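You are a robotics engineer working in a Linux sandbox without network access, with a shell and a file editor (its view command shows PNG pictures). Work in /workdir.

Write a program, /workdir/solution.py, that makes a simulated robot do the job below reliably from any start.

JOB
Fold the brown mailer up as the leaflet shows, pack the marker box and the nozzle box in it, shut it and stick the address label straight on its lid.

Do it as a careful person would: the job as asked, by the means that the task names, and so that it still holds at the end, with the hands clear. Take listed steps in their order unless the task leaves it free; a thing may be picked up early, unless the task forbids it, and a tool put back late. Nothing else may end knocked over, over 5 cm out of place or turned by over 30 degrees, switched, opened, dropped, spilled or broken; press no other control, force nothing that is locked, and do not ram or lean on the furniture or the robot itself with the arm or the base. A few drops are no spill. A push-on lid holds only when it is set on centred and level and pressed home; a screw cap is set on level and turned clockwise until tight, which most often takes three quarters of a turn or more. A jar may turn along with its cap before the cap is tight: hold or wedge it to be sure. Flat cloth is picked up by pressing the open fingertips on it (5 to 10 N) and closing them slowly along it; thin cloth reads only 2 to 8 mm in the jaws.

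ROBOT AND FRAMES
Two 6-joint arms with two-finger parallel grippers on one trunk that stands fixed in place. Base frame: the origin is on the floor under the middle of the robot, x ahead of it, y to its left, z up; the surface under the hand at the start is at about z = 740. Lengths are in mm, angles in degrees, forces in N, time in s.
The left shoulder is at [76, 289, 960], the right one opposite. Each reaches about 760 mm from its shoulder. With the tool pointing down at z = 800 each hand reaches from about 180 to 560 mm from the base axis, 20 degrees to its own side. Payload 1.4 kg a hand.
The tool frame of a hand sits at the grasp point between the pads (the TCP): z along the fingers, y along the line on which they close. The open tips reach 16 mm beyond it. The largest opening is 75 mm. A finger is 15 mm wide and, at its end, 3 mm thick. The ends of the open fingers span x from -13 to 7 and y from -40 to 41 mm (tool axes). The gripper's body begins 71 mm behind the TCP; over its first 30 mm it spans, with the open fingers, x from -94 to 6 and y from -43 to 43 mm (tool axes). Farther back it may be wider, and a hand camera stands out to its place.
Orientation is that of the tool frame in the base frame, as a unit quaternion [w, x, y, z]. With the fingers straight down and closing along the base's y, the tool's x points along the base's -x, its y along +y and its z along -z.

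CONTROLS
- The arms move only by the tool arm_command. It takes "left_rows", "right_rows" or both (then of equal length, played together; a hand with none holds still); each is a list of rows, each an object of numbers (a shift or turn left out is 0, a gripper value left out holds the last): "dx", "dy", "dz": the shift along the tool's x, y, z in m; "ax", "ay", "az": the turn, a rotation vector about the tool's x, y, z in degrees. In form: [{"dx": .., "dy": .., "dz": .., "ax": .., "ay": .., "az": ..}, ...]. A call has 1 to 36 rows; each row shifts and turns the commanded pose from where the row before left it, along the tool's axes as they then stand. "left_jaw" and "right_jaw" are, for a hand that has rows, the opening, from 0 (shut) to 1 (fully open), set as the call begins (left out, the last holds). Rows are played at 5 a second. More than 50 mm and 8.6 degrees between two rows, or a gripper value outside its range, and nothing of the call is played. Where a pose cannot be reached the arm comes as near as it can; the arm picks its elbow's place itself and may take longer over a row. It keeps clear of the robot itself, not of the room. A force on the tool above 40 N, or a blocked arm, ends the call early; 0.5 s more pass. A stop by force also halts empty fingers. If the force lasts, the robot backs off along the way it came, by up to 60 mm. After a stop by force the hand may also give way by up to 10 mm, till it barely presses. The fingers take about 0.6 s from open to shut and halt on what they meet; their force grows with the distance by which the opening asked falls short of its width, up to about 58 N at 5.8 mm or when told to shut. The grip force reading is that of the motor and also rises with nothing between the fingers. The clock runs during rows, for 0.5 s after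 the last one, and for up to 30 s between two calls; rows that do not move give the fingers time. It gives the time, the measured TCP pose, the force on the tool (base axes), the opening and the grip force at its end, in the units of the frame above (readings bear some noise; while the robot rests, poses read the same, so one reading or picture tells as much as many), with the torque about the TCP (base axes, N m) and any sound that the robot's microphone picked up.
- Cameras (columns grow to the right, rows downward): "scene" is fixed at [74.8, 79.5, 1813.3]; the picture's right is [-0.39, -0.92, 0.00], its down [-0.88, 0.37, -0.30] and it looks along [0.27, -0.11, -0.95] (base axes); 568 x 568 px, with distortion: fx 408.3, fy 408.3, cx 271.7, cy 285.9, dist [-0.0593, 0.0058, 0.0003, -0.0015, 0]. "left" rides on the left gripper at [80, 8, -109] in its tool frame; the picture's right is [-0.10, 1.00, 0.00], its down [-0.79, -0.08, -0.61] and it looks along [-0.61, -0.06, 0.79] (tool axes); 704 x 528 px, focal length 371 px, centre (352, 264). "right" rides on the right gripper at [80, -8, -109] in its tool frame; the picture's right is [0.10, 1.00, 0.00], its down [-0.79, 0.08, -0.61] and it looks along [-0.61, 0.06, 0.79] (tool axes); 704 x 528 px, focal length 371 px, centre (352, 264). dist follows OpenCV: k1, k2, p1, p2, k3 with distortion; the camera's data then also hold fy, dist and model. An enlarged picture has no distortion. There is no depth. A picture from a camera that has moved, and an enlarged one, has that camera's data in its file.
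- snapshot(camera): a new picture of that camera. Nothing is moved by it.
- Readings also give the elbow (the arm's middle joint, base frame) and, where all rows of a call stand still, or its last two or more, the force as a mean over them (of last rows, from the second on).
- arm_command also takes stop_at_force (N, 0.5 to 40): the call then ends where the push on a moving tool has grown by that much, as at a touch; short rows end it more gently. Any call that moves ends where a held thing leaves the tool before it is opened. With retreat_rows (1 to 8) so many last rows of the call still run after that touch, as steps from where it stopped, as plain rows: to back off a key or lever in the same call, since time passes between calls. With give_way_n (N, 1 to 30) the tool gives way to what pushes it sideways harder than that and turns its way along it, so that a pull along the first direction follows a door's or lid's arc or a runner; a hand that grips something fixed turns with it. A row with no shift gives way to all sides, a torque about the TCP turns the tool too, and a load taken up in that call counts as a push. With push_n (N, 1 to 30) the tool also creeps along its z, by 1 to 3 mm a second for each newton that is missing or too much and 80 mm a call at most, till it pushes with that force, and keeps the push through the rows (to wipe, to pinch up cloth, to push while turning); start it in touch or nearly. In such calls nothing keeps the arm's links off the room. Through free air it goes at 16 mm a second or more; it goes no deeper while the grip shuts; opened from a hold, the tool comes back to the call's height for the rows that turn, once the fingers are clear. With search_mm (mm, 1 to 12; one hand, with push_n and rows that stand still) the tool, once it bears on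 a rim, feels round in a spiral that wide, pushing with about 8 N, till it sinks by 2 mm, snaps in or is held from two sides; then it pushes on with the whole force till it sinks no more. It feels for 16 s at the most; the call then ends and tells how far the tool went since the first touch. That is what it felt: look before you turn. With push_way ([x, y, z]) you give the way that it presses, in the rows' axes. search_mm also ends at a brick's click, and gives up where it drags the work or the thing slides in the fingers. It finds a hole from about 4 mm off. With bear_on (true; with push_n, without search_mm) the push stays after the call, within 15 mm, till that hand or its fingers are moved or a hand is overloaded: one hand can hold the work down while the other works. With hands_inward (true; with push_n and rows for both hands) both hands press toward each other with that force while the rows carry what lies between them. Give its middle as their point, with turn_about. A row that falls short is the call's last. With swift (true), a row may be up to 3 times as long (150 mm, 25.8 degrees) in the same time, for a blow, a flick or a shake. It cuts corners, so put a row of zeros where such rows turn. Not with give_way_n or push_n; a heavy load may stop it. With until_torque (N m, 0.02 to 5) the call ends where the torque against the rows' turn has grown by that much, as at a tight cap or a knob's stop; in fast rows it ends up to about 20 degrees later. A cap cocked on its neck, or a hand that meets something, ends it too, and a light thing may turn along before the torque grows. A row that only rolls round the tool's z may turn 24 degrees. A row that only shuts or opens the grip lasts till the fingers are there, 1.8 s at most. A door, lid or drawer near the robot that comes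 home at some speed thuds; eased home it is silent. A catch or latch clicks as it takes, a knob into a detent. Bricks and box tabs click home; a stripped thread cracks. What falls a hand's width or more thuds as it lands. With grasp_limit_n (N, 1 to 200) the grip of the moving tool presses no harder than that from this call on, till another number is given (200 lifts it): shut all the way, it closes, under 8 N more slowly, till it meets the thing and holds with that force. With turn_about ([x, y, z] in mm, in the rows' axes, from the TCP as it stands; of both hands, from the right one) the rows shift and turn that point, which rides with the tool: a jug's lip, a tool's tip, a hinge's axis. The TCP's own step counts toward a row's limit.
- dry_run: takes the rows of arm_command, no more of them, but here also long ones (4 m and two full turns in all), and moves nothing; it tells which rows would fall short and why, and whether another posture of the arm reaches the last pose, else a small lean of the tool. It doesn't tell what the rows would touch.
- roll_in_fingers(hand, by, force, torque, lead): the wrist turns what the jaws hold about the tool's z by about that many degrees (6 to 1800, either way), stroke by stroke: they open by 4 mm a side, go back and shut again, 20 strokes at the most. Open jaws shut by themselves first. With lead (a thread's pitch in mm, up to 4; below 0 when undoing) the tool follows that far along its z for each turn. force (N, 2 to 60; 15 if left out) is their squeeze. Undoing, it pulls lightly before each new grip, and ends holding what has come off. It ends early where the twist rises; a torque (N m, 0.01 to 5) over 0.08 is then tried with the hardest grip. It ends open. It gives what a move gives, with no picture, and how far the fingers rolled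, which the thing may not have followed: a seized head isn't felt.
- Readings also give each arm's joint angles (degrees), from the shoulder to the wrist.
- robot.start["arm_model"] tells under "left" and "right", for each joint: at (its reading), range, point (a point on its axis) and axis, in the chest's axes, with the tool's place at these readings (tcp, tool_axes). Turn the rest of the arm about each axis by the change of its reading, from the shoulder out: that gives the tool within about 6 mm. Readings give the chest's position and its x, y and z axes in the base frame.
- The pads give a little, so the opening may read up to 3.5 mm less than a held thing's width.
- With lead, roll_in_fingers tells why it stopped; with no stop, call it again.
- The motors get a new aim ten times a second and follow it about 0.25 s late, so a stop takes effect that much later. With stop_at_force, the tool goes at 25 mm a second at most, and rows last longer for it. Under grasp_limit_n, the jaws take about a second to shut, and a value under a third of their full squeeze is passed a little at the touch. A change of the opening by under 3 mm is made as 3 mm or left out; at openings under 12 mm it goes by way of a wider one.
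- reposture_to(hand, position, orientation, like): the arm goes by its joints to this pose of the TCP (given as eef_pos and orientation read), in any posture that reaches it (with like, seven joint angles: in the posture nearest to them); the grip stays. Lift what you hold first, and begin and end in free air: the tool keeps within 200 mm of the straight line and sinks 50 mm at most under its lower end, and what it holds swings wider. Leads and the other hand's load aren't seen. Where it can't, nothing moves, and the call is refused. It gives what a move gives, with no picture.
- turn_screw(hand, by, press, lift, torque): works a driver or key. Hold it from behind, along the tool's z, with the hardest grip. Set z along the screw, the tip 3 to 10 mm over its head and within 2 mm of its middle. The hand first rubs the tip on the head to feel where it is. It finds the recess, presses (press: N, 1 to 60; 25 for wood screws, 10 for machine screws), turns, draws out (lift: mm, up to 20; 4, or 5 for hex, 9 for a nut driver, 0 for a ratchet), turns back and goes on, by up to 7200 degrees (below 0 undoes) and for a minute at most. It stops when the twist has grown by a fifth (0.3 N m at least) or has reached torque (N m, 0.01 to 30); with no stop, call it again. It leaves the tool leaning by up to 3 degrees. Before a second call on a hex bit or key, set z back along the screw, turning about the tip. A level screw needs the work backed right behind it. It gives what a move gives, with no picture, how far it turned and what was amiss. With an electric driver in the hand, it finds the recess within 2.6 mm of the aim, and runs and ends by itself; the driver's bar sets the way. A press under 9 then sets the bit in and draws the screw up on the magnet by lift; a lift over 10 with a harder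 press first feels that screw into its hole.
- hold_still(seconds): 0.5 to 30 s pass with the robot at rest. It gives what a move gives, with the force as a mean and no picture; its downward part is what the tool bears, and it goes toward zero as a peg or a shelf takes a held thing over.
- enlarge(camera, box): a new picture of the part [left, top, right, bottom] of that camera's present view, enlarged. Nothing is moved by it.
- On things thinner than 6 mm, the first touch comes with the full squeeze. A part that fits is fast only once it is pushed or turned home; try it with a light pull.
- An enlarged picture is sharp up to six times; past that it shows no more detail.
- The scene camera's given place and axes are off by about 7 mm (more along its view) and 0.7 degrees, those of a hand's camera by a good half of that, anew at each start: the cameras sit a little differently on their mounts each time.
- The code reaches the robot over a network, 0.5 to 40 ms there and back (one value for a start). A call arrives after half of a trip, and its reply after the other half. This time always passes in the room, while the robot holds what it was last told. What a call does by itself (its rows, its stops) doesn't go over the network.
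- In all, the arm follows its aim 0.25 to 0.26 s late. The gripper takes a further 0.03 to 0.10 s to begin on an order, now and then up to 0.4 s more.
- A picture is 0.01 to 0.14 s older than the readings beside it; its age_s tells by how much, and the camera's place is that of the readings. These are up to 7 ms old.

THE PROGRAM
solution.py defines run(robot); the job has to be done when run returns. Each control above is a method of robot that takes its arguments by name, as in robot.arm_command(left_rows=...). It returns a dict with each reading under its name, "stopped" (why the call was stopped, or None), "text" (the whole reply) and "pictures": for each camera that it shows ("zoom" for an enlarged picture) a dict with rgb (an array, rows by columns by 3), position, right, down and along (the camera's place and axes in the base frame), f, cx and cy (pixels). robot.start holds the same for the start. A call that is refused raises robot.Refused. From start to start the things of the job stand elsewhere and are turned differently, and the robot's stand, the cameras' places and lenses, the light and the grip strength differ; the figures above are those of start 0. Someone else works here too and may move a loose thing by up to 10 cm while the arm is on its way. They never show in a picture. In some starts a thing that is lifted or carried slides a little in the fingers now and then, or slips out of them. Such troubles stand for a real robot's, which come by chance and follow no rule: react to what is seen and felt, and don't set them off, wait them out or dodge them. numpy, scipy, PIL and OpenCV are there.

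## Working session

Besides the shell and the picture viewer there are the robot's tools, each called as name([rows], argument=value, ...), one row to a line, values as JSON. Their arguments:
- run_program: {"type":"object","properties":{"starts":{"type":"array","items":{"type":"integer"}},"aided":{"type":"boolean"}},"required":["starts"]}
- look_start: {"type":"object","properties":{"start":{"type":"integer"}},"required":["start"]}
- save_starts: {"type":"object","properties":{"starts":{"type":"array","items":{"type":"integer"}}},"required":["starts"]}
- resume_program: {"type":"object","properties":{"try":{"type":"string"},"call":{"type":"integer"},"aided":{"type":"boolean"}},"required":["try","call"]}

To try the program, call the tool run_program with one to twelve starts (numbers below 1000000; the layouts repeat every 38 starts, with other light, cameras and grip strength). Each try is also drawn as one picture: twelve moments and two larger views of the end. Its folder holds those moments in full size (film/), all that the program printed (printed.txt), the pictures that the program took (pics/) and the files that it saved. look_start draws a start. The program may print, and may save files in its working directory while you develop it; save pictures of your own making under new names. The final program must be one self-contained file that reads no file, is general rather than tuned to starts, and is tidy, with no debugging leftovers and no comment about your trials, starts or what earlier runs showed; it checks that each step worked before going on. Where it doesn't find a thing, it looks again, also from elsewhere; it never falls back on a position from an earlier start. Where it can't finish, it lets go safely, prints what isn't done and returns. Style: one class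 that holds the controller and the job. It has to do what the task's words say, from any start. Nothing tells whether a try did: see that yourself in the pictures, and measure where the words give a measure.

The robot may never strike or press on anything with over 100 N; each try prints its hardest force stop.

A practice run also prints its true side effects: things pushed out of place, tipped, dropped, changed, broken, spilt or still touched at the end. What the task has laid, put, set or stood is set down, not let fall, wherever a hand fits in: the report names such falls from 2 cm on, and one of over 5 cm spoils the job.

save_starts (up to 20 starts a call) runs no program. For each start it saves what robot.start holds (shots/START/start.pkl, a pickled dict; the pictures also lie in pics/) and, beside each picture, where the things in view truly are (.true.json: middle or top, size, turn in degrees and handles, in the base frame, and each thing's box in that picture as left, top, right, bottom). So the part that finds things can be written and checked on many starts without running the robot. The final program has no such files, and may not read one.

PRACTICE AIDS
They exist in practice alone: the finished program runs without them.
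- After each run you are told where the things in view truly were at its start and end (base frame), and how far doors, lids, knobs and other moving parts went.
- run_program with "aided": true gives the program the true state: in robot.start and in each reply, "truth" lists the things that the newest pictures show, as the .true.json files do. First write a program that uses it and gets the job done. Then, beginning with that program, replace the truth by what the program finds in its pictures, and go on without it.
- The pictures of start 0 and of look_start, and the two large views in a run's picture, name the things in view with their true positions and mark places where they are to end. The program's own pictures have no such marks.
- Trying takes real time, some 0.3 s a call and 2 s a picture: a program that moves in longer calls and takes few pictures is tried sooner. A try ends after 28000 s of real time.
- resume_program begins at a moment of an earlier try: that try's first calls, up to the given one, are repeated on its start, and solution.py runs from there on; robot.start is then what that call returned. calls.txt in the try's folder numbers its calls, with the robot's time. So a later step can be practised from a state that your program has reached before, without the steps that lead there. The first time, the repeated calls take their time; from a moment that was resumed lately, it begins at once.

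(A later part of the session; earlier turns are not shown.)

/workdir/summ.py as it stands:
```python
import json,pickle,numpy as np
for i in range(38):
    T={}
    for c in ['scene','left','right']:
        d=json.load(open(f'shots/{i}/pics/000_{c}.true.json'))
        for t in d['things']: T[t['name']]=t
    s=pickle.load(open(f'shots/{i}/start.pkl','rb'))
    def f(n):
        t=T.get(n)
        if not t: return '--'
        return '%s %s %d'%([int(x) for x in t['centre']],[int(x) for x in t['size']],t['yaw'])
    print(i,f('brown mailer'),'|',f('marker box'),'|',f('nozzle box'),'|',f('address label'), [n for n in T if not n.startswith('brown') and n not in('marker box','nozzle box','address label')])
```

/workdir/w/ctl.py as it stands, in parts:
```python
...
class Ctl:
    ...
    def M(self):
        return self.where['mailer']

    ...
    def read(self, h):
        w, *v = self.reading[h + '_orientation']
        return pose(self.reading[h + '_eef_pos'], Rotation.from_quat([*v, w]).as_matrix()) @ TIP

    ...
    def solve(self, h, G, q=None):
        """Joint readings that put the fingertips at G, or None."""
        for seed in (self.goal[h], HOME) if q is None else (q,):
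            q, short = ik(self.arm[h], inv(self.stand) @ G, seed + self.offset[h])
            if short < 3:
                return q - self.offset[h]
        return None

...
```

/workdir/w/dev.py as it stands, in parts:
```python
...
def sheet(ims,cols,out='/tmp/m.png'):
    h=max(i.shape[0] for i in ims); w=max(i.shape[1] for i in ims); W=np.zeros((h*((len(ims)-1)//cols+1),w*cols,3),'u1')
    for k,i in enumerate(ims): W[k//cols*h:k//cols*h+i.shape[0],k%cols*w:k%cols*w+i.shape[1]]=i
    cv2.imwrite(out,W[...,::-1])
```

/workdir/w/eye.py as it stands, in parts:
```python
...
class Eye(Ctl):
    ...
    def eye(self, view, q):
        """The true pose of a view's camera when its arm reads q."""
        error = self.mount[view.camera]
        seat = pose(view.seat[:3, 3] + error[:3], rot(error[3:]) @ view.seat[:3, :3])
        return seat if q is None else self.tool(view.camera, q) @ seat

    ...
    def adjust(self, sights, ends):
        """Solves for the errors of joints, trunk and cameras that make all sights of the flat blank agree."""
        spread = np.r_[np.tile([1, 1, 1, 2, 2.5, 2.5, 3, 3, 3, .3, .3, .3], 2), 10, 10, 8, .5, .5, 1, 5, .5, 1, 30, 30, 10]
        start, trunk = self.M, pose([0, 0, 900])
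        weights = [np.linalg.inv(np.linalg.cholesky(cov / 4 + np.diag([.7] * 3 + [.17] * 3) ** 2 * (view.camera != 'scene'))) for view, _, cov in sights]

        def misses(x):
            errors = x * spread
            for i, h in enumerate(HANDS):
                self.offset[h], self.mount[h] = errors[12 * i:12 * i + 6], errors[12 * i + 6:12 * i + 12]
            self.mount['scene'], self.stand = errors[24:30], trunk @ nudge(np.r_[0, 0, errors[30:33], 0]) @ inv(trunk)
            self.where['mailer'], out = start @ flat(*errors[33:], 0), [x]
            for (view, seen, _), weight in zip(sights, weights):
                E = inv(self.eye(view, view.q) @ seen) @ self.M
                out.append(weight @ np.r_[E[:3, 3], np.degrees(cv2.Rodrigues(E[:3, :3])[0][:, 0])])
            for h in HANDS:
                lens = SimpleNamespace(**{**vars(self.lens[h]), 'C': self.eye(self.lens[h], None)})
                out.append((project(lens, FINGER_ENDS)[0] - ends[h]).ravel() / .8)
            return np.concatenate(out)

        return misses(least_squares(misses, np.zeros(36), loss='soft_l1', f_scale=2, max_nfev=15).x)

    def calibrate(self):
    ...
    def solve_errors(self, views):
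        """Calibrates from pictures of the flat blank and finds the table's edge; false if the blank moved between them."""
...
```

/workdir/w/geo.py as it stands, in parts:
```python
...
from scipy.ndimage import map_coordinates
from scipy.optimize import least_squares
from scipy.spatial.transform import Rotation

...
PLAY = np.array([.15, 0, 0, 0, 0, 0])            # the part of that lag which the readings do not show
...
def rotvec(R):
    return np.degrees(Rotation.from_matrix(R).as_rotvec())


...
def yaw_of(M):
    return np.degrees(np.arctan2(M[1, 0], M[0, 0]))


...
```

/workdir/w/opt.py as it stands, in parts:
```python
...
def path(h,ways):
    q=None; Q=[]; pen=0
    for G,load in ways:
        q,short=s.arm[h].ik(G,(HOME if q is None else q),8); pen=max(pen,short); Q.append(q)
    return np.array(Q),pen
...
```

```bash
cd /workdir && cat w/lid.py; echo -------; cat runs/058*/solution.py; echo ------; cat runs/059*/solution.py; echo -----; cat w/stub.py; echo ----; cat solution.py
```

```text
from ops import *

TRAY = {n: 90 for n in PANELS if 'wall' in n or 'ear' in n}


class Lid(Ops):
    def pack(self, h, B, floor):
        """Takes the flat box at B by its long sides and lays it in the mailer at the height `floor`."""
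        for lean, g in [(lean, g) for lean in (10, 20, 0, 30) for g in (1, -1)]:
            camera = g * B[:3, 0]
            taken = pose(B[:3, 3] - 5 * Z, tilt(camera, (-camera, lean)))
            R = tilt(-X, (X, lean), (Y, 7))
            p = np.array([0, -2, floor + 8.])
            if all(self.solve(h, G) is not None for G in (taken, pose(60 * Z) @ taken, self.M @ pose(p, R), self.M @ pose([0, -12, 95], R))):
                break
        free = np.zeros(6)
        self.travel(h, (pose(55 * Z) @ taken, free), 75)
        self.move(h, [(pose(25 * Z) @ taken, free)])
        self.settle(h, 1.5)
        self.move(h, [(taken, free)], 8)
        self.rep(h, 'at box')
        print('width', self.grip(h, 0, 20))
        self.move(h, [(pose(60 * Z) @ taken, free)])
        self.move(h, [self.place([-150, -50, 100], R), self.place([0, -12, 95], R)])
        self.settle(h, 1.5)
        self.see('over', upd=False)
        self.move(h, [self.place(p + 12 * Z, R), self.place(p, R, -2 * Z)], 8)
        self.rep(h, 'down')
        self.grip(h, 57)
        self.move(h, [self.place([0, -14, 90], R)], 10)

    def steady(self, h, force=15):
        """Holds the tray down by what is packed in it."""
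        out = heading(-90 + 22 * SIDE[h])
        R, p = tilt(out, (-out, 35)), np.array([10. * SIDE[h], -5, 43])
        self.travel(h, self.place(p + 40 * Z, R), 0)
        self.move(h, [self.place(p + 14 * Z, R)])
        self.settle(h, 2)
        self.move(h, [self.place(p + 5 * Z, R), self.place(p + 4 * Z, R, -force * Z)], 12)

    def wing(self, h, force=4):
        """Pushes a wing of the upright lid round from behind, as far as it goes."""
        u = SIDE[h] * X

        def way(a, push=0, off=0, high=0):
            along, behind = rot(-SIDE[h] * a * Z) @ u, rot(-SIDE[h] * a * Z) @ Y
            p = 82.3 * u + (56.4 - 1.5 * push * behind[1]) * Y + (112 + high) * Z + 40 * along + (6 + off) * behind
            R = tilt(heading(-90 - 20 * SIDE[h]), (Y, np.interp(a, (0, 75, 150), (-10, 10, 46))), (-u, 52))
            return self.place(p, R, -push * behind)

        self.travel(h, way(0, off=16, high=20), 0)
        self.move(h, [way(0, off=10)], 8)
        self.settle(h, 1.5)
        self.move(h, [way(0, 1)] + [way(a, force) for a in (10, 25, 40)], 6)
        self.rep(h, 'wing40'); self.see('wing40', upd=False)
        self.move(h, [way(a, force - 1) for a in range(55, 116, 15)], 6)
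        self.rep(h, 'wing115'); self.see('wing115', upd=False)
        self.move(h, [way(a, force) for a in (130, 145, 155)], 6)
        self.rep(h, 'wing155'); self.see('wing155', upd=False)
        self.wait(8)
        self.move(h, [way(a, force * (a - 80) / 75) for a in (140, 120, 100, 80)] + [way(80, off=20)], 10)

    def crease(self, h, top=75, slant=35):
        """Pinches the tuck flap and turns it forward."""
        u = SIDE[h] * X

        def way(t, back=0, press=0):
            F = folded(np.eye(4), {'back wall': 90, 'tuck flap': t})['tuck flap']
            R = F[:3, :3] @ frame(rot(Z * -SIDE[h] * slant) @ -Y, u)
            return self.place(put(F, 40 * u + (231 + 18) * Y + MID * Z) - back * R[:, 2], R, press * (-Z - .3 * Y))

        self.travel(h, way(0, 60), 36)
        self.settle(h, 1.5)
        self.move(h, [way(0)], 10)
        self.grip(h, 0, 30)
        self.move(h, [way(t, 0, 6) for t in np.linspace(0, top, 9)], turn=4)
        self.rep(h, 'creased'); self.see('creased', upd=False)
        self.wait(8)
        rest = .65 * (top - 13)
        self.move(h, [way(t, 0, 6 * (t - rest) / (top - rest)) for t in np.linspace(top, rest, 4)[1:]])
        self.grip(h, 26)
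        self.move(h, [way(rest, 60)])

    def comb(self, h, slant=30):
        """Pushes the tuck flap down with the front finger, then takes it and the lid between the fingers."""
        u, rest = SIDE[h] * X, self.angles['tuck flap']

        def way(t, push=0, high=0, jaw=66):
            lid = np.interp(t, (rest, 65, 90, 125), (0, 6, 6, 0))
            F = folded(np.eye(4), {'back wall': 90, 'lid': lid, 'tuck flap': t})['tuck flap']
            R = tilt(u, (-u, slant), (Y, np.interp(t, (rest, 125), (12, 0))))
            return self.finger(put(F, 20 * u + (231 + 44) * Y) + high * Z, R, -Y, jaw, push * F[:3, 2])

        self.travel(h, way(rest, high=25), 66)
        self.settle(h, 1.5)
        self.move(h, [way(rest)] + [way(t, np.interp(t, (rest, 100), (0, 3.5))) for t in np.linspace(rest, 115, 7)[1:]], 8)
        self.rep(h, 'combed'); self.see('combed', upd=False)
        self.jaw[h] = 38
        self.move(h, [self.corner(h, 0, 4, 38, -8)], 6, grasp_limit_n=200)
        self.rep(h, 'squeezed'); self.see('squeezed', upd=False)

    def corner(self, h, lid, press=0, jaw=22, lean=None, depth=36):
        """A waypoint with the back finger on the lid, below its fold with the tuck flap."""
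        u = SIDE[h] * X
        F = folded(np.eye(4), {'back wall': 90, 'lid': lid})['lid']
        R = tilt(u, (-u, np.interp(lid, (0, 60), (30, 15))), (Y, .65 * lid if lean is None else lean))
        return self.finger(put(F, 20 * u + (231 - depth) * Y), R, Y, jaw, -press * Z + np.interp(lid, (0, 15, 25), (0, 1.5, 0)) * F[:3, 2])

    def shut(self, h):
        self.move(h, [self.corner(h, a, np.interp(a, (15, 30, 50), (5, 3, 2)), 38, .65 * a - 8) for a in (8, 16, 25, 36, 48, 60, 70)], 15, 8)
        self.rep(h, 'lid70'); self.see('lid70', upd=False)
        for a, jaw, lean in ((74, 42, 32), (76, 50, 24), (78, 60, 16), (80, 72, 10)):
            self.jaw[h] = jaw
            self.move(h, [self.corner(h, a, 3.5, jaw, lean, 32)], 15, 8)
            self.rep(h, 'open'); self.see('open', upd=False)
        self.move(h, [self.corner(h, a, press, 72, 6, 28) for a, press in ((86, 4), (90, 8), (90, 14))], 5)
        self.rep(h, 'shut'); self.see('shut', upd=False)
        self.wait(8)
        self.lift(h, 50)


class Job(Dev, Lid):
    pass
-------
import sys; sys.path.insert(0,'/workdir/w')
from label import *
def run(robot):
    s=Job.resume(robot,'057_start35',529)
    L=pose([463,-379,815],rot(Z*-95)); h='right'
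    R=tilt(X,(Y,55)); j=np.array([0,np.cos(np.radians(55)),np.sin(np.radians(55))]); free=np.zeros(6)
    def way(low,jaw): return L@pose(np.array(low)+j*jaw/2,R),free
    def look():
        r=s.call('enlarge',camera=h,box=[200,60,500,300]); s.rep(h)
        print('     ', [(t['centre'], t['yaw'], t['tilt'], t['foot_top_z']) for t in r['truth'] if t['name'] == 'address label'], put(inv(L),s.tool(h)[:3, 3]))
    s.move(h,[way([0,-29,2],40),way([0,-21,4],40)],3); look()
    for jaw in (27,14):
        s.jaw[h]=jaw; s.move(h,[way([0,-21,4],jaw)],4); look()
    s.mark('scooped')
    s.jaw[h]=0; s.move(h,[way([0,-21,4],0)]*4,2,grasp_limit_n=6); s.grip(h,0,6); look(); s.mark('pinched')
    for n in (20,35,50,64):
        s.move(h,[way([0,-21+n*(1-.77),n*.64],0)],4); look()
    s.move(h,[way([0,-6,80],0)],6); look(); s.mark('peeled')
------
import sys; sys.path.insert(0,'/workdir/w')
from label import *
def run(robot):
    s=Job.resume(robot,'058_start35',551); h='right'; s.M=pose([352,10,740],rot(Z*-91))
    def look(cam='left'):
        r=s.call('snapshot',camera=cam); s.rep(h)
        print('     ', [(put(inv(s.M),t['centre']), t['yaw'], t['tilt'], t['foot_top_z']) for t in r['truth'] if t['name'] in('address label','brown mailer')])
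    R=tilt(X,(Y,46)); j=R@Y*np.sign((R@Y)[2])
    def way(n,high=0,jaw=0,back=0): return s.place(np.array([22,44-67+n*(1-.66),66.5+n*.75+high])+j*jaw/2-back*R[:,2],R)
    s.move(h,[way(67,45)]); s.move(h,[way(67,12)],8); s.settle(h)
    P=tilt(-X,(X,28))
    s.travel('left',s.place([-5,28,125],P),0); look(); s.see('',upd=False,w=130); s.mark('hover')
    for n in (64,45,25,8):
        s.move(h,[way(n)],4); look()
    s.mark('laid')
    s.move('left',[s.place([22,25,80],P)]); s.settle('left'); s.move('left',[s.place([22,25,70],P),s.place([22,25,68],P,-8*Z)],6); look(); look(h)
    s.jaw[h]=14; s.move(h,[way(8,jaw=14)]*2); look()
    s.move(h,[s.place([22,-70,76]+j*7,R)],5); look()
    s.lift(h,50); s.lift('left',50); look(); s.see('',upd=False,w=130); s.mark('left')
-----
import sys,runpy,time; sys.path.insert(0,'/workdir/w')
from dev import *
from ctl import *
class Stub:
    class Refused(Exception): pass
    def __init__(s,k):
        s.start=pickle.load(open(f'/workdir/shots/{k}/start.pkl','rb')); s.r=dict(s.start); s.job=None; s.quiet=False; s.low={}
        c=Ctl(s); s.A=c.arm; s.P=dict(c.aim); s.q=dict(c.goal)
    def sync(s,j):
        s.job=j; s.P=dict(j.aim); s.q=dict(j.goal); s.report(); j.reading=s.r
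    def report(s):
        s.r=dict(s.r); s.r['text']='time'
        for h in HANDS:
            F=s.A[h].fk(s.q[h])@inv(Arm.TIP); s.r[h+'_eef_pos']=F[:3,3]; s.r[h+'_orientation']=np.roll(Rotation.from_matrix(F[:3,:3]).as_quat(),1); s.r[h+'_joint angles']=np.insert(s.q[h],2,0)
        return s.r
    def arm_command(s,**k):
        j=s.job
        for h in HANDS:
            if h+'_jaw' in k: s.r[h+'_width']=max(2.3,75*k[h+'_jaw'])
            for w in k.get(h+'_rows',[]):
                assert np.linalg.norm([w['dx'],w['dy'],w['dz']])<=.05 and np.linalg.norm([w['ax'],w['ay'],w['az']])<=8.6
            if h+'_rows' in k: s.q[h]=j.goal[h]
        return s.report()
    def hold_still(s,**k): return s.r
    def reposture_to(s,**k): return s.r
    def snapshot(s,camera): return dict(pictures={camera:s.start['pictures'][camera]},truth=[])
    def enlarge(s,camera,box): return dict(pictures={'zoom':s.start['pictures'][camera]},truth=[])
def watch():
    old=Ctl.follow
    def follow(j,h,path,**k):
        q=np.array([p[0] for p in path]); C,R=j.spheres(h,q,j.jaw[h]); g=OTHER[h]; D,S=j.spheres(g,j.goal[g],j.jaw[g])
        low={'arms':(np.linalg.norm(C[...,None,:]-D,axis=-1)-S-R[:,None]).min(),'plat':box_gap(C,R,PLATFORM).min(),'table':(C[...,2]-R-740)[:,:13].min()+5}
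        low.update({n:box_gap(C,R,b).min() for n,b in j.things.items()})
        low.update({n:box_gap(C[:,:13],R[:13],(F@PANELS[n].box[0],PANELS[n].box[1])).min()+5 for n,F in folded(j.M,j.angles).items()})
        qq=np.array([p[0]+j.arm[h].yielding(*p) for p in path]); C2,R2=j.arm[h].spheres(qq,j.jaw[h]); low['cmdplat']=box_gap(C2,R2,PLATFORM).min()
        low={n:round(v) for n,v in low.items() if v<12}
        if low: print('  ',j.n+1,h,sys._getframe(2).f_code.co_name,sys._getframe(2).f_lineno,low)
        return old(j,h,path,**k)
    Ctl.follow=follow
if __name__=='__main__':
    os.makedirs('/tmp/stub',exist_ok=True); os.chdir('/tmp/stub'); r=Stub(int(sys.argv[1])); watch(); Dev.rep=lambda *a,**k:None; t=time.time()
    runpy.run_path('/workdir/solution.py')['run'](r); print('end %.1fs'%(time.time()-t))
----
import sys; sys.path.insert(0,'/workdir/w')
from eye import *
from dev import *
class Job(Dev,Eye): pass
def run(robot):
    t0=time.time(); s=Job(robot); D=dict(start=robot.start,views=[])
    for h in HANDS: s.park(h)
    D['whole']=[s.shoot('scene',np.array([(x,y,740.) for x in(150,750) for y in(-620,620)]))]+[s.shoot(h) for h in HANDS]
    m=s.truth['brown mailer']; s.where['mailer']=flat(*m['centre'][:2],m['yaw']); x,y=m['centre'][:2]
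    s.where['leaflet']=flat(x+170,y+350,-90)
    if 'address label' in s.truth: m=s.truth['address label']; s.where['feeder']=flat(*m['centre'][:2],m['yaw'],815)
    D['scene']=s.views('mailer',['scene'])
    for h in HANDS:
        for q in s.vantages(h,put(s.M,[0,0,0]),10):
            s.travel(h,(s.tool(h,q),FREE)); s.wait(.5)
            v=s.shoot(h); v.way=s.way[h].copy(); v.sent=s.sent[h]; D['views'].append(v)
        s.park(h)
    D['truth']=s.truth; D['job']={k:v for k,v in s.__dict__.items() if k!='robot'}
    pickle.dump(D,open('cal.pkl','wb')); print('real',time.time()-t0,'cpu',time.process_time(),len(D['views']))
```

View /workdir/start0/pics/000_scene.png

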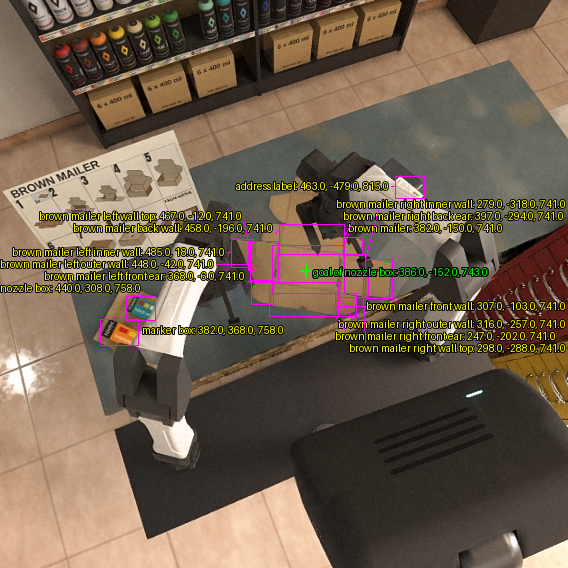

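```bash
cd /workdir && python summ.py | cut -c1-200 | head -45; cat shots/0/pics/000_scene.true.json | python -c "
import json,sys
d=json.load(sys.stdin)
for t in d['things']: print({k:v for k,v in t.items() if k!='box'})
" | cut -c1-220
```

```text
0 [382, -150, 741] [186, 113, 3] -122 | [382, 368, 758] [48, 135, 20] -46 | [440, 308, 758] [46, 75, 20] -46 | [463, -479, 815] [50, 85, 0] -68 []
1 [477, 57, 741] [186, 113, 3] -64 | [522, 435, 758] [48, 135, 20] 27 | [597, 473, 758] [46, 75, 20] 27 | [647, -278, 815] [50, 85, 0] -83 []
2 [400, -154, 741] [186, 113, 3] -84 | [456, 243, 758] [48, 135, 20] -148 | [385, 198, 758] [46, 75, 20] -148 | [468, -418, 815] [50, 85, 0] -126 []
3 [424, -50, 741] [186, 113, 3] -106 | [463, 416, 758] [48, 135, 20] -130 | [408, 352, 758] [46, 75, 20] -130 | [443, -287, 815] [50, 85, 0] -115 []
4 [272, 5, 741] [186, 113, 3] -93 | [361, 427, 758] [48, 135, 20] -87 | [365, 343, 758] [46, 75, 20] -87 | [358, -413, 815] [50, 85, 0] -59 []
5 [365, -44, 741] [186, 113, 3] -100 | [281, 346, 758] [48, 135, 20] 41 | [345, 401, 758] [46, 75, 20] 41 | [354, -411, 815] [50, 85, 0] -68 ['label feeder', 'web order board', 'web order leaflet']
6 [455, -174, 741] [186, 113, 3] -108 | [460, 273, 758] [48, 135, 20] -139 | [397, 218, 758] [46, 75, 20] -139 | [506, -484, 815] [50, 85, 0] -69 ['web order board']
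7 [429, -138, 741] [186, 113, 3] -102 | [436, 293, 758] [48, 135, 20] 82 | [448, 376, 758] [46, 75, 20] 82 | [554, -444, 815] [50, 85, 0] -115 ['web order board']
8 [418, -154, 741] [186, 113, 3] -105 | [411, 289, 758] [48, 135, 20] 153 | [336, 327, 758] [46, 75, 20] 153 | [385, -485, 815] [50, 85, 0] -80 ['web order board']
9 [487, -97, 741] [186, 113, 3] -113 | [498, 334, 758] [48, 135, 20] -88 | [501, 250, 758] [46, 75, 20] -88 | [545, -381, 815] [50, 85, 0] -98 ['web order board']
10 [368, -25, 741] [186, 113, 3] -88 | [394, 466, 758] [48, 135, 20] -68 | [425, 388, 758] [46, 75, 20] -68 | [484, -400, 815] [50, 85, 0] -70 []
11 [427, 43, 741] [186, 113, 3] -113 | [385, 406, 758] [48, 135, 20] -8 | [468, 394, 758] [46, 75, 20] -8 | [516, -371, 815] [50, 85, 0] -59 ['web order board']
12 [472, -11, 741] [186, 113, 3] -118 | [520, 389, 758] [48, 135, 20] -112 | [488, 312, 758] [46, 75, 20] -112 | [516, -431, 815] [50, 85, 0] -98 ['web order board']
13 [287, 113, 741] [186, 113, 3] -102 | [345, 510, 758] [48, 135, 20] -28 | [419, 471, 758] [46, 75, 20] -28 | [417, -276, 815] [50, 85, 0] -60 []
14 [368, -129, 741] [186, 113, 3] -77 | [398, 247, 758] [48, 135, 20] 77 | [418, 328, 758] [46, 75, 20] 77 | [495, -453, 815] [50, 85, 0] -75 []
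15 [352, -96, 741] [186, 113, 3] -88 | [396, 333, 758] [48, 135, 20] -107 | [371, 253, 758] [46, 75, 20] -107 | [400, -486, 815] [50, 85, 0] -96 ['web order board']
16 [282, -9, 741] [186, 113, 3] -120 | [369, 345, 758] [48, 135, 20] -154 | [293, 309, 758] [46, 75, 20] -154 | -- []
17 [476, 15, 741] [186, 113, 3] -120 | [422, 301, 758] [48, 135, 20] 30 | [495, 343, 758] [46, 75, 20] 30 | [546, -380, 815] [50, 85, 0] -85 ['web order board']
18 [278, 24, 741] [186, 113, 3] -101 | [410, 493, 758] [48, 135, 20] -160 | [331, 465, 758] [46, 75, 20] -160 | [382, -331, 815] [50, 85, 0] -77 []
19 [425, -7, 741] [186, 113, 3] -122 | [412, 367, 758] [48, 135, 20] 103 | [392, 449, 758] [46, 75, 20] 103 | [483, -347, 815] [50, 85, 0] -116 ['web order board', 'label feeder']
20 [431, -94, 741] [186, 113, 3] -68 | [483, 335, 758] [48, 135, 20] -48 | [539, 273, 758] [46, 75, 20] -48 | [585, -403, 815] [50, 85, 0] -59 ['web order board']
21 [368, -92, 741] [186, 113, 3] -80 | [506, 294, 758] [48, 135, 20] -123 | [460, 223, 758] [46, 75, 20] -123 | [481, -483, 815] [50, 85, 0] -56 []
22 [467, -180, 741] [186, 113, 3] -100 | [482, 166, 758] [48, 135, 20] 81 | [496, 248, 758] [46, 75, 20] 81 | [556, -513, 815] [50, 85, 0] -87 ['web order board']
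23 [365, 56, 741] [186, 113, 3] -93 | [427, 455, 758] [48, 135, 20] -65 | [463, 379, 758] [46, 75, 20] -65 | [530, -334, 815] [50, 85, 0] -99 []
24 [447, -25, 741] [186, 113, 3] -54 | [443, 370, 758] [48, 135, 20] 26 | [518, 406, 758] [46, 75, 20] 26 | [567, -350, 815] [50, 85, 0] -124 ['web order board']
25 [470, 5, 741] [186, 113, 3] -96 | [653, 351, 758] [48, 135, 20] -166 | [571, 330, 758] [46, 75, 20] -166 | [632, -367, 815] [50, 85, 0] -123 []
26 [473, -37, 741] [186, 113, 3] -119 | [506, 414, 758] [48, 135, 20] -91 | [505, 330, 758] [46, 75, 20] -91 | [534, -321, 815] [50, 85, 0] -103 ['web order board', 'label feeder']
27 [443, -13, 741] [186, 113, 3] -119 | [489, 385, 758] [48, 135, 20] 118 | [451, 459, 758] [46, 75, 20] 118 | [561, -268, 815] [50, 85, 0] -129 ['web order board']
28 [367, 80, 741] [186, 113, 3] -109 | [422, 478, 758] [48, 135, 20] 22 | [500, 510, 758] [46, 75, 20] 22 | [430, -309, 815] [50, 85, 0] -80 ['web order board']
29 [370, -145, 741] [186, 113, 3] -105 | [306, 312, 758] [48, 135, 20] -76 | [327, 231, 758] [46, 75, 20] -76 | [440, -448, 815] [50, 85, 0] -90 []
30 [356, -171, 741] [186, 113, 3] -113 | [347, 242, 758] [48, 135, 20] 48 | [403, 304, 758] [46, 75, 20] 48 | [375, -500, 815] [50, 85, 0] -66 []
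31 [325, -120, 741] [186, 113, 3] -73 | [348, 263, 758] [48, 135, 20] 176 | [264, 269, 758] [46, 75, 20] 176 | [338, -429, 815] [50, 85, 0] -103 []
32 [284, -226, 741] [186, 113, 3] -83 | [314, 192, 758] [48, 135, 20] 89 | [316, 276, 758] [46, 75, 20] 89 | [384, -447, 815] [50, 85, 0] -108 []
33 [430, -177, 741] [186, 113, 3] -100 | [430, 357, 758] [48, 135, 20] -109 | [403, 278, 758] [46, 75, 20] -109 | [534, -420, 815] [50, 85, 0] -86 []
34 [376, -113, 741] [186, 113, 3] -96 | [476, 280, 758] [48, 135, 20] 138 | [413, 336, 758] [46, 75, 20] 138 | [436, -479, 815] [50, 85, 0] -107 []
35 [408, -31, 741] [186, 113, 3] -90 | [412, 330, 758] [48, 135, 20] 32 | [483, 375, 758] [46, 75, 20] 32 | [463, -379, 815] [50, 85, 0] -95 []
36 [448, 85, 741] [186, 113, 3] -124 | [497, 435, 758] [48, 135, 20] -145 | [428, 387, 758] [46, 75, 20] -145 | [457, -351, 815] [50, 85, 0] -84 ['web order board']
37 [380, -65, 741] [186, 113, 3] -96 | [403, 277, 758] [48, 135, 20] 83 | [413, 360, 758] [46, 75, 20] 83 | [536, -386, 815] [50, 85, 0] -66 ['web order board']
{'name': 'brown mailer', 'centre': [382.0, -150.0, 741.0], 'size': [186.0, 113.0, 3.0], 'yaw': -122.0, 'tilt': 0, 'foot_top_z': [740.0, 743.0]}
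{'name': 'marker box', 'centre': [382.0, 368.0, 758.0], 'size': [48.0, 135.0, 20.0], 'yaw': -46.0, 'tilt': 0, 'foot_top_z': [748.0, 768.0]}
{'name': 'brown mailer inside', 'top': [386.0, -152.0, 743.0], 'size': [142.0, 86.0], 'yaw': -122.0}
{'name': 'nozzle box', 'centre': [440.0, 308.0, 758.0], 'size': [46.0, 75.0, 20.0], 'yaw': -46.0, 'tilt': 0, 'foot_top_z': [748.0, 768.0]}
{'name': 'address label', 'centre': [463.0, -479.0, 815.0], 'size': [50.0, 85.0, 0.0], 'yaw': -68.0, 'tilt': 0, 'foot_top_z': [814.0, 816.0]}
{'name': 'brown mailer right outer wall', 'centre': [316.0, -257.0, 741.0], 'moves': 'turns', 'axis': [-0.85, 0.52, 0.0], 'pivot': [333.0, -229.0, 741.0], 'now': -0.0, 'shut_open': [90.0, 0.0]}
{'name': 'brown mailer front wall', 'centre': [307.0, -103.0, 741.0], 'moves': 'turns', 'axis': [0.52, 0.85, 0.0], 'pivot': [334.0, -120.0, 741.0], 'now': 0.0, 'shut_open': [90.0, 0.0]}
{'name': 'brown mailer left front ear', 'centre': [368.0, -6.0, 741.0], 'handles': [[381.0, 9.0, 741.0]], 'moves': 'turns', 'axis': [0.85, -0.52, 0.0], 'pivot': [353.0, -26.0, 741.0], 'now': -0.0, 'shut_open': [90.0, 0.0
{'name': 'brown mailer right front ear', 'centre': [247.0, -202.0, 741.0], 'handles': [[241.0, -221.0, 741.0]], 'moves': 'turns', 'axis': [-0.85, 0.52, 0.0], 'pivot': [259.0, -179.0, 741.0], 'now': -0.0, 'shut_open': [90
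{'name': 'brown mailer back wall', 'centre': [458.0, -196.0, 741.0], 'moves': 'turns', 'axis': [-0.52, -0.85, 0.0], 'pivot': [430.0, -179.0, 741.0], 'now': -0.0, 'shut_open': [90.0, 0.0]}
{'name': 'brown mailer right wall top', 'centre': [298.0, -288.0, 741.0], 'moves': 'turns', 'axis': [-0.85, 0.52, 0.0], 'pivot': [299.0, -285.0, 741.0], 'now': 0.0, 'shut_open': [90.0, 0.0]}
{'name': 'brown mailer right back ear', 'centre': [397.0, -294.0, 741.0], 'handles': [[383.0, -308.0, 741.0]], 'moves': 'turns', 'axis': [-0.85, 0.52, 0.0], 'pivot': [412.0, -273.0, 741.0], 'now': 0.0, 'shut_open': [90.0
{'name': 'brown mailer right inner wall', 'centre': [279.0, -318.0, 741.0], 'handles': [[266.0, -338.0, 741.0]], 'moves': 'turns', 'axis': [-0.85, 0.52, 0.0], 'pivot': [296.0, -291.0, 741.0], 'now': 0.0, 'shut_open': [90
{'name': 'brown mailer left outer wall', 'centre': [448.0, -42.0, 741.0], 'moves': 'turns', 'axis': [0.85, -0.52, 0.0], 'pivot': [431.0, -70.0, 741.0], 'now': -0.0, 'shut_open': [90.0, 0.0]}
{'name': 'brown mailer left wall top', 'centre': [467.0, -12.0, 741.0], 'moves': 'turns', 'axis': [0.85, -0.52, 0.0], 'pivot': [465.0, -15.0, 741.0], 'now': 0.0, 'shut_open': [90.0, 0.0]}
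{'name': 'brown mailer left inner wall', 'centre': [485.0, 18.0, 741.0], 'handles': [[498.0, 39.0, 741.0]], 'moves': 'turns', 'axis': [0.85, -0.52, 0.0], 'pivot': [469.0, -9.0, 741.0], 'now': 0.0, 'shut_open': [90.0, 0.0
```

```bash
cd /workdir && cat > /tmp/b.py <<'E'
import sys; sys.path.insert(0,'/workdir/w')
from eye import *
from dev import *
ims=[]
for k in (4,6,19,22,32,35):
    D=pickle.load(open(f'runs/060_start{k}/cal.pkl','rb'))
    v=D['whole'][0]; print(v.rgb.shape, v.f)
    ims.append(cv2.resize(v.rgb,(500,500),interpolation=cv2.INTER_AREA))
sheet(ims,3)
E
python /tmp/b.py
```

```text
(568, 568, 3) 662.0
(568, 568, 3) 509.0
(568, 568, 3) 482.0
(568, 568, 3) 527.4
(568, 568, 3) 762.6
(568, 568, 3) 606.3
```

View /tmp/m.png

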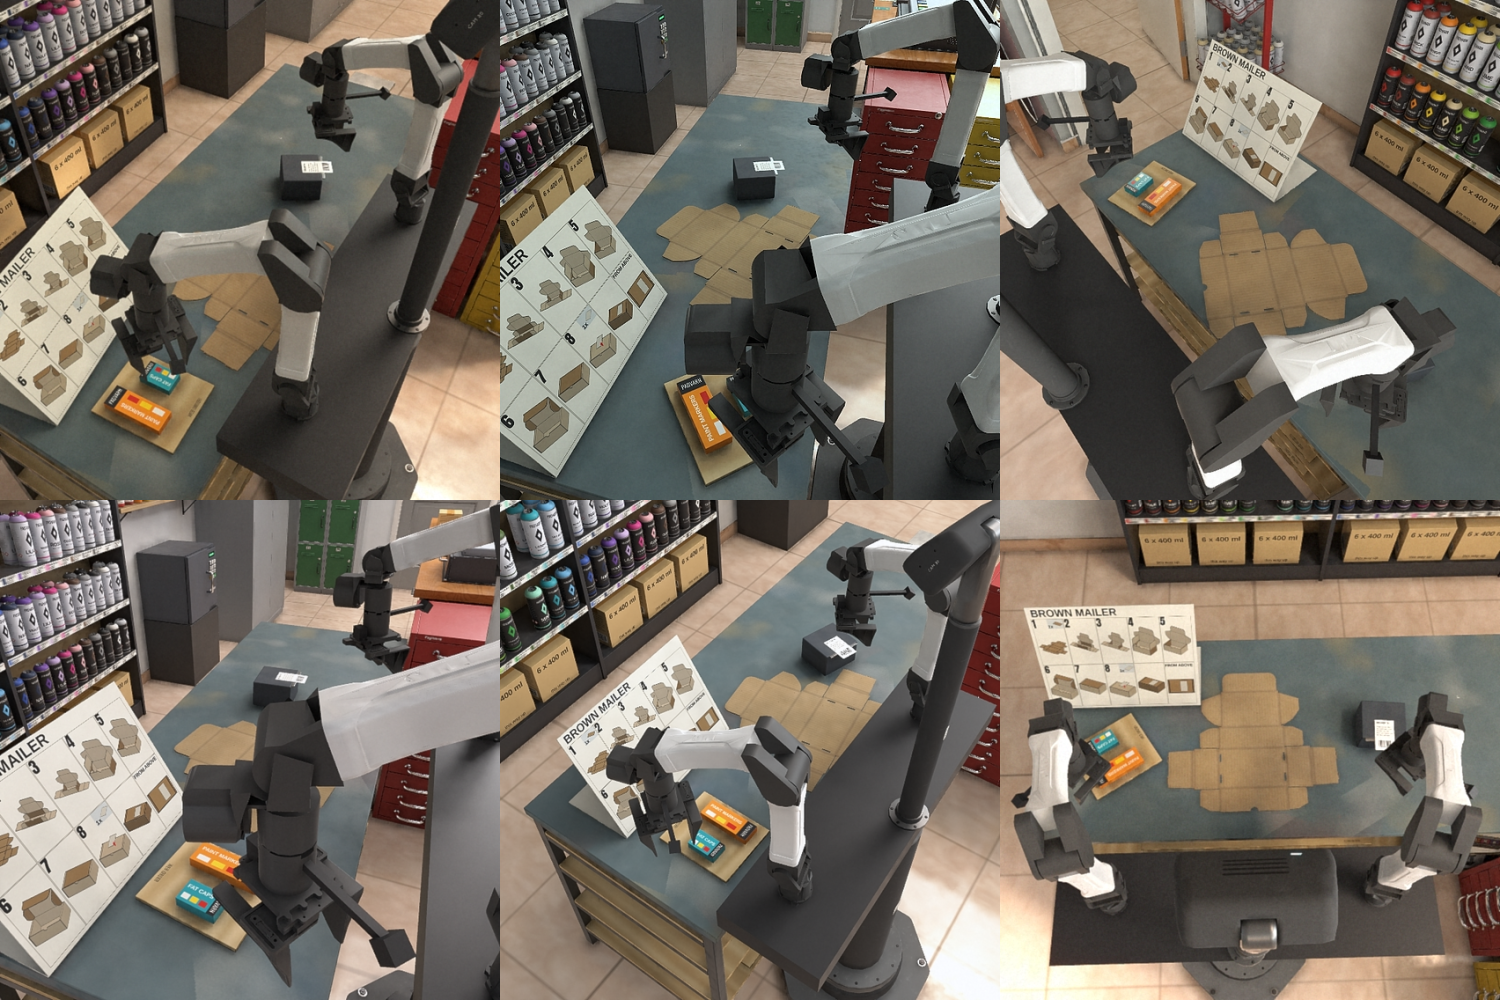

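```bash
cd /workdir && cat > /tmp/c.py <<'E'
import sys; sys.path.insert(0,'/workdir/w')
from eye import *
from dev import *
class R: pass
for k in map(int,sys.argv[1:]):
    D=pickle.load(open(f'runs/060_start{k}/cal.pkl','rb'))
    r=R(); r.start=D['start']; s=Eye(r); s.where=dict(D['job']['where']); 
    V=D['scene']+D['views']+D['scene']
    for v in D['views']:
        if not hasattr(v,'done'): v.q=v.q-PLAY*v.way*(not hasattr(s,'x')); v.done=1
    t=time.time(); old=s.adjust
    def adj(a,b):
        m=old(a,b); s.m=m; s.sights=a; return m
    s.adjust=adj
    ok=s.solve_errors(V)
    m=D['truth']['brown mailer']
    print(k,ok,'%.0fs'%(time.time()-t),'n',len(s.sights),'of',len(V),'edge',s.edge-s.M[0,3],'M-truth',s.M[:3,3]-m['centre'],yaw_of(s.M)-m['yaw'])
    print('   res',np.linalg.norm(s.m[36:-8].reshape(-1,6),axis=1),'tips',s.m[-8:])
    print('   off',s.offset['left'],s.offset['right'],'mounts',s.mount['left'],s.mount['right'],s.mount['scene'],'stand',s.stand[:3,3],rotvec(s.stand[:3,:3]))
    pickle.dump(s.__dict__,open(f'/tmp/cal{k}.pkl','wb'))
E
(python /tmp/c.py 4 6 19 > /tmp/c1.txt &  python /tmp/c.py 22 32 35 > /tmp/c2.txt; wait; cat /tmp/c1.txt /tmp/c2.txt)
```

```text
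4 True 5s n 22 of 22 edge -106.80880875925385 M-truth [ 4.8 -3.  -1. ] -0.5742027464727357
   res [0.8 1.8 1.9 2.2 2.6 2.4 4.2 1.9 2.3 2.3 1.7 1.3 2.1 3.2 3.2 1.8 2.  1.  2.  2.3 3.6 0.8] tips [-0.4 -0.5  0.4 -1.6 -0.5 -1.   0.  -0.6]
   off [ 0.7  0.8  0.2 -1.8  1.3  4.5] [ 0.3  1.1 -0.  -1.4  1.3 -1.9] mounts [ 2.8 -0.5 -8.6  0.1 -0.4 -0.1] [-0.5 -1.2  1.7 -0.3 -0.1 -0.1] [ 14.8  -2.5 -10.9  -0.    0.2  -0.4] stand [18.2 -1.5 -3.5] [-0.1 -1.2  0. ]
6 False 4s n 22 of 22 edge -193.05186192533046 M-truth [-1.9  4.8 -1. ] -0.5776952580256136
   res [9.6 3.2 3.8 3.7 2.7 2.  2.6 2.6 4.  2.5 3.  3.9 4.4 4.2 3.9 2.8 3.5 2.8 4.4 4.6 4.7 9.6] tips [-0.5 -0.8 -0.1 -0.9  1.1  0.7  7.3  1.1]
   off [-0.   0.6  0.2  0.7  1.1 -2.2] [-0.2 -0.   0.1  0.4 -0.9  3.1] mounts [-0.6  1.   0.9 -0.1 -0.   0. ] [ 3.9  2.9  0.1 -0.2  0.2 -0. ] [-2.1 -1.8 -4.2  0.3  0.1  0.2] stand [ 2.4  1.4 -1.3] [ 0.1 -0.2  0. ]
19 False 4s n 22 of 22 edge -167.4871548916774 M-truth [-1.5  1.3 -1. ] -0.42264012934496975
   res [14.8  9.9 12.3  5.6 10.2  8.2 10.8  6.2  8.5  6.1  8.9 10.9 12.2 11.4  9.7 10.3  8.3  7.9  5.8 15.  12.  14.8] tips [-6.6  5.9 -9.4  9.1  0.8 -5.1 11.4 -3.3]
   off [-0.1  0.  -0.  -0.3  0.4  1.1] [-0.2  0.2  0.2  0.7  0.2  1.1] mounts [-0.4 -0.3 -0.1  0.  -0.  -0. ] [ 0.5  0.3  0.  -0.   0.   0. ] [ 0.3  1.5 -0.3  0.1  0.   0.1] stand [-2.8 -0.4 -0.4] [-0.   0.2  0. ]
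22 True 4s n 22 of 22 edge -279.6282207703413 M-truth [-17.4  -8.4  -1. ] -0.29517729928295466
   res [ 2.5  2.9  4.5  6.7  1.8  4.5  3.6  3.3  4.9  3.8  2.1  2.9  4.4  3.8  2.9  1.7  2.5 12.4  4.3  5.8  3.1  2.5] tips [-1.7  1.3  0.8  1.7 -4.   4.9  3.1  3.4]
   off [ 0.4  0.7  0.6  2.4 -0.   2.6] [-0.6  0.4  0.4  4.3  1.8 -3.4] mounts [-3.9  3.9 -2.1 -0.3 -0.2 -0.1] [-1.9 -3.7 -2.   0.1 -0.1  0. ] [-4.5 -4.3  0.3 -0.1  0.1 -0.9] stand [ 3.5 -1.  -1.2] [-0.1 -0.2  0. ]
32 True 4s n 22 of 22 edge -117.51491861959249 M-truth [ 3.5  4.5 -1. ] 1.4200419525418226
   res [0.7 0.8 0.7 2.  1.9 2.7 1.5 1.3 1.4 1.6 2.  2.4 3.1 1.9 2.2 2.1 4.1 1.  3.3 4.  3.5 0.7] tips [ 1.   0.1 -0.9 -0.9 -0.3 -0.8 -0.3 -0.5]
   off [-1.   1.7  0.3  0.7  0.4  0.1] [ 0.5  0.5  1.3 -3.  -1.  -0.8] mounts [-5.2  3.3  1.2  0.2 -0.  -0.3] [-5.5  0.8  3.   0.3 -0.4 -0.1] [-7.2 -6.   0.9  0.5 -0.3  0.2] stand [17.  -1.6 -0.7] [-0.1 -1.1  0. ]
35 False 4s n 22 of 22 edge -196.92917438455237 M-truth [-5.1  2.  -1. ] -0.06606320720638337
   res [13.7 11.7 12.7 13.4  5.7 10.9 11.2 14.4 14.4  8.8 11.7 11.  15.6 16.7 11.5 16.9 13.7 19.5  9.4 20.3 12.4 13.7] tips [ 3.9  6.8  2.5  6.4 -0.3 17.3 -7.6 15.1]
   off [-0.1  0.3  0.3  1.   2.7 -0.9] [ 0.3  0.1  0.1  0.4 -0.4 -1.7] mounts [-0.3  0.4  0.2 -0.  -0.   0. ] [-0.7 -0.1 -0.   0.  -0.  -0. ] [-1.  -2.   0.8 -0.1 -0.  -0.2] stand [-1.7  0.7 -0.8] [0.  0.1 0. ]
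```

```bash
cd /workdir && python - <<'E'
import re
s=open('w/eye.py').read()
s=s.replace("""        return misses(least_squares(misses, np.zeros(36), loss='soft_l1', f_scale=2, max_nfev=15).x)
""","""        x = np.zeros(36)
        for scale in (100, 10, 4, 3, 3):
            rest = misses(x)
            J = np.array([misses(x + 1e-3 * e) - rest for e in np.eye(36)]).T * 1e3
            weight = np.r_[np.ones(36), 1 / (1 + (rest[36:] / scale) ** 2)]
            x -= np.linalg.solve(J.T @ (J * weight[:, None]), J.T @ (weight * rest))
        return misses(x)
""")
open('w/eye.py','w').write(s)
s=open('w/geo.py').read()
s=s.replace("from scipy.optimize import least_squares\n","")
open('w/geo.py','w').write(s)
E
(python /tmp/c.py 4 6 19 > /tmp/c1.txt &  python /tmp/c.py 22 32 35 > /tmp/c2.txt; wait; cat /tmp/c1.txt /tmp/c2.txt)
```

```text
4 True 3s n 22 of 22 edge -106.82781168578992 M-truth [ 4.8 -3.  -1. ] -0.5691053955448524
   res [0.9 1.8 1.9 2.2 2.6 2.4 4.4 1.9 2.3 2.2 1.7 1.3 2.1 3.2 3.2 1.8 2.  1.  2.  2.3 3.7 0.9] tips [-0.5 -0.4  0.5 -1.5 -0.5 -1.   0.  -0.6]
   off [ 0.7  0.8  0.2 -1.8  1.3  4.5] [ 0.3  1.1 -0.  -1.4  1.3 -1.9] mounts [ 2.7 -0.5 -8.5  0.1 -0.3 -0.1] [-0.5 -1.2  1.7 -0.3 -0.1 -0.1] [ 14.1  -3.1 -10.6  -0.    0.1  -0.4] stand [18.  -1.4 -3.5] [-0.1 -1.1  0. ]
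6 True 3s n 22 of 22 edge -192.5395033694865 M-truth [-2.5  2.7 -1. ] -0.27548894590312045
   res [0.3 2.  2.2 3.2 3.7 2.5 2.2 1.8 3.1 2.5 1.3 1.7 3.4 2.2 2.3 1.1 2.7 1.1 2.8 3.1 1.4 0.3] tips [-0.8 -0.7 -0.  -0.6  0.4 -0.1  1.6 -0.6]
   off [ 0.1  1.2 -0.6  1.4  1.  -1.9] [-0.3  0.8 -0.1  0.4 -1.   2.9] mounts [-0.3  0.7  1.3 -0.1 -0.2 -0.1] [ 5.4  4.2 -2.7 -0.2  0.1  0.2] [ -7.1  -7.4 -14.9   0.   -0.3   0.3] stand [12.4 -1.3 -4.7] [-0.1 -0.8  0. ]
19 True 4s n 22 of 22 edge -164.19256450909864 M-truth [-0.8 -6.5 -1. ] -0.824584664286661
   res [0.3 1.1 1.9 2.4 1.3 0.7 2.  1.5 2.5 2.4 2.4 1.4 1.2 1.9 1.8 2.3 2.3 2.3 2.1 2.2 1.9 0.3] tips [ 0.3 -1.2 -0.2  0.1  0.1  0.   1.6 -0.5]
   off [ 1.   1.1 -0.8 -0.3  0.7  2.8] [-1.3  0.7  0.2  1.2 -0.2  1.7] mounts [-2.1 -3.1 -0.2 -0.2 -0.3  0.2] [ 3.8  1.  -4.4 -0.4  0.3  0.2] [ -3.3   5.1 -10.4   0.   -0.2  -0.7] stand [13.9 -2.2 -5.3] [-0.1 -0.9  0. ]
22 True 3s n 22 of 22 edge -277.89567437496487 M-truth [-19.1 -10.8  -1. ] -0.4995798755245602
   res [ 1.1  2.4  1.6  6.1  1.5  2.5  0.9  1.4  1.7  2.5  1.2  1.4  3.1  2.1  1.2  2.1  1.4 13.5  2.7  4.5  1.7  1.1] tips [ 0.  -0.1  0.3 -0.2 -0.7  0.5  0.7 -0.6]
   off [ 0.6  1.2 -0.2  2.8 -0.6  3.1] [-0.8  1.   0.2  4.8  1.7 -3.3] mounts [-3.7  3.4 -3.7 -0.5 -0.1 -0.1] [-1.5 -4.3 -5.7  0.1 -0.  -0.2] [-10.3 -12.4  -0.    0.2  -0.3  -0.9] stand [18.6  3.1 -8. ] [ 0.2 -1.2  0. ]
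32 True 3s n 22 of 22 edge -117.54391961685138 M-truth [ 3.5  4.5 -1. ] 1.4279907293809941
   res [0.7 0.8 0.7 2.  1.9 2.7 1.5 1.3 1.4 1.6 2.  2.4 3.2 2.  2.2 2.1 4.2 0.9 3.4 4.1 3.4 0.7] tips [ 1.   0.1 -0.9 -0.9 -0.3 -0.7 -0.3 -0.5]
   off [-1.   1.7  0.4  0.7  0.4  0.1] [ 0.5  0.5  1.3 -3.  -1.  -0.8] mounts [-5.2  3.3  1.2  0.2 -0.1 -0.3] [-5.5  0.8  3.   0.3 -0.4 -0.1] [-7.2 -5.8  0.8  0.5 -0.3  0.2] stand [17.  -1.4 -0.8] [-0.1 -1.1  0. ]
35 True 4s n 22 of 22 edge -198.8201868295597 M-truth [-9.2  7.5 -1. ] 0.7741524765490055
   res [1.2 1.3 1.9 3.3 2.3 2.8 1.4 2.4 4.1 1.1 3.5 1.7 1.6 1.8 3.2 1.5 2.4 1.3 3.9 1.3 2.5 1.2] tips [-0.5 -0.   0.1  0.1 -0.9  0.3  1.6 -0.4]
   off [ 0.8  0.6 -0.1  2.8  3.9 -0.2] [ 0.7  0.3  0.   1.1 -1.6 -4. ] mounts [-2.9  1.6 -0.1  0.2  0.1 -0.1] [-6.2 -1.1  2.4 -0.1 -0.6 -0.1] [-30.2  -4.2 -10.9  -0.   -1.1   0.3] stand [11.  -5.3 -6.8] [-0.3 -0.7  0. ]
```

```bash
cd /workdir && cat > /tmp/d.py <<'E'
import sys; sys.path.insert(0,'/workdir/w')
from eye import *
from dev import *
def lk(rgb):
    r, g, b = cv2.GaussianBlur(rgb.astype('f4'), (0, 0), .8).transpose(2, 0, 1)
    light=r+g+b+40
    L=np.clip((np.minimum(np.minimum(r,g),b)-95)/40,0,1)*np.clip(2.2-(r-g)/light/.022,0,1)
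    return L
ims=[]
for k in range(0,38,2):
    S=pickle.load(open(f'/workdir/shots/{k+1}/start.pkl','rb')); rgb=S['pictures']['scene']['rgb']
    a=cv2.resize(rgb,(200,200),interpolation=cv2.INTER_AREA); b=cv2.resize((lk(rgb)*255).astype('u1'),(200,200),interpolation=cv2.INTER_AREA)
    ims+=[a,np.dstack([b]*3)]
sheet(ims,8)
E
python /tmp/d.py
```

```text
(no output)
```

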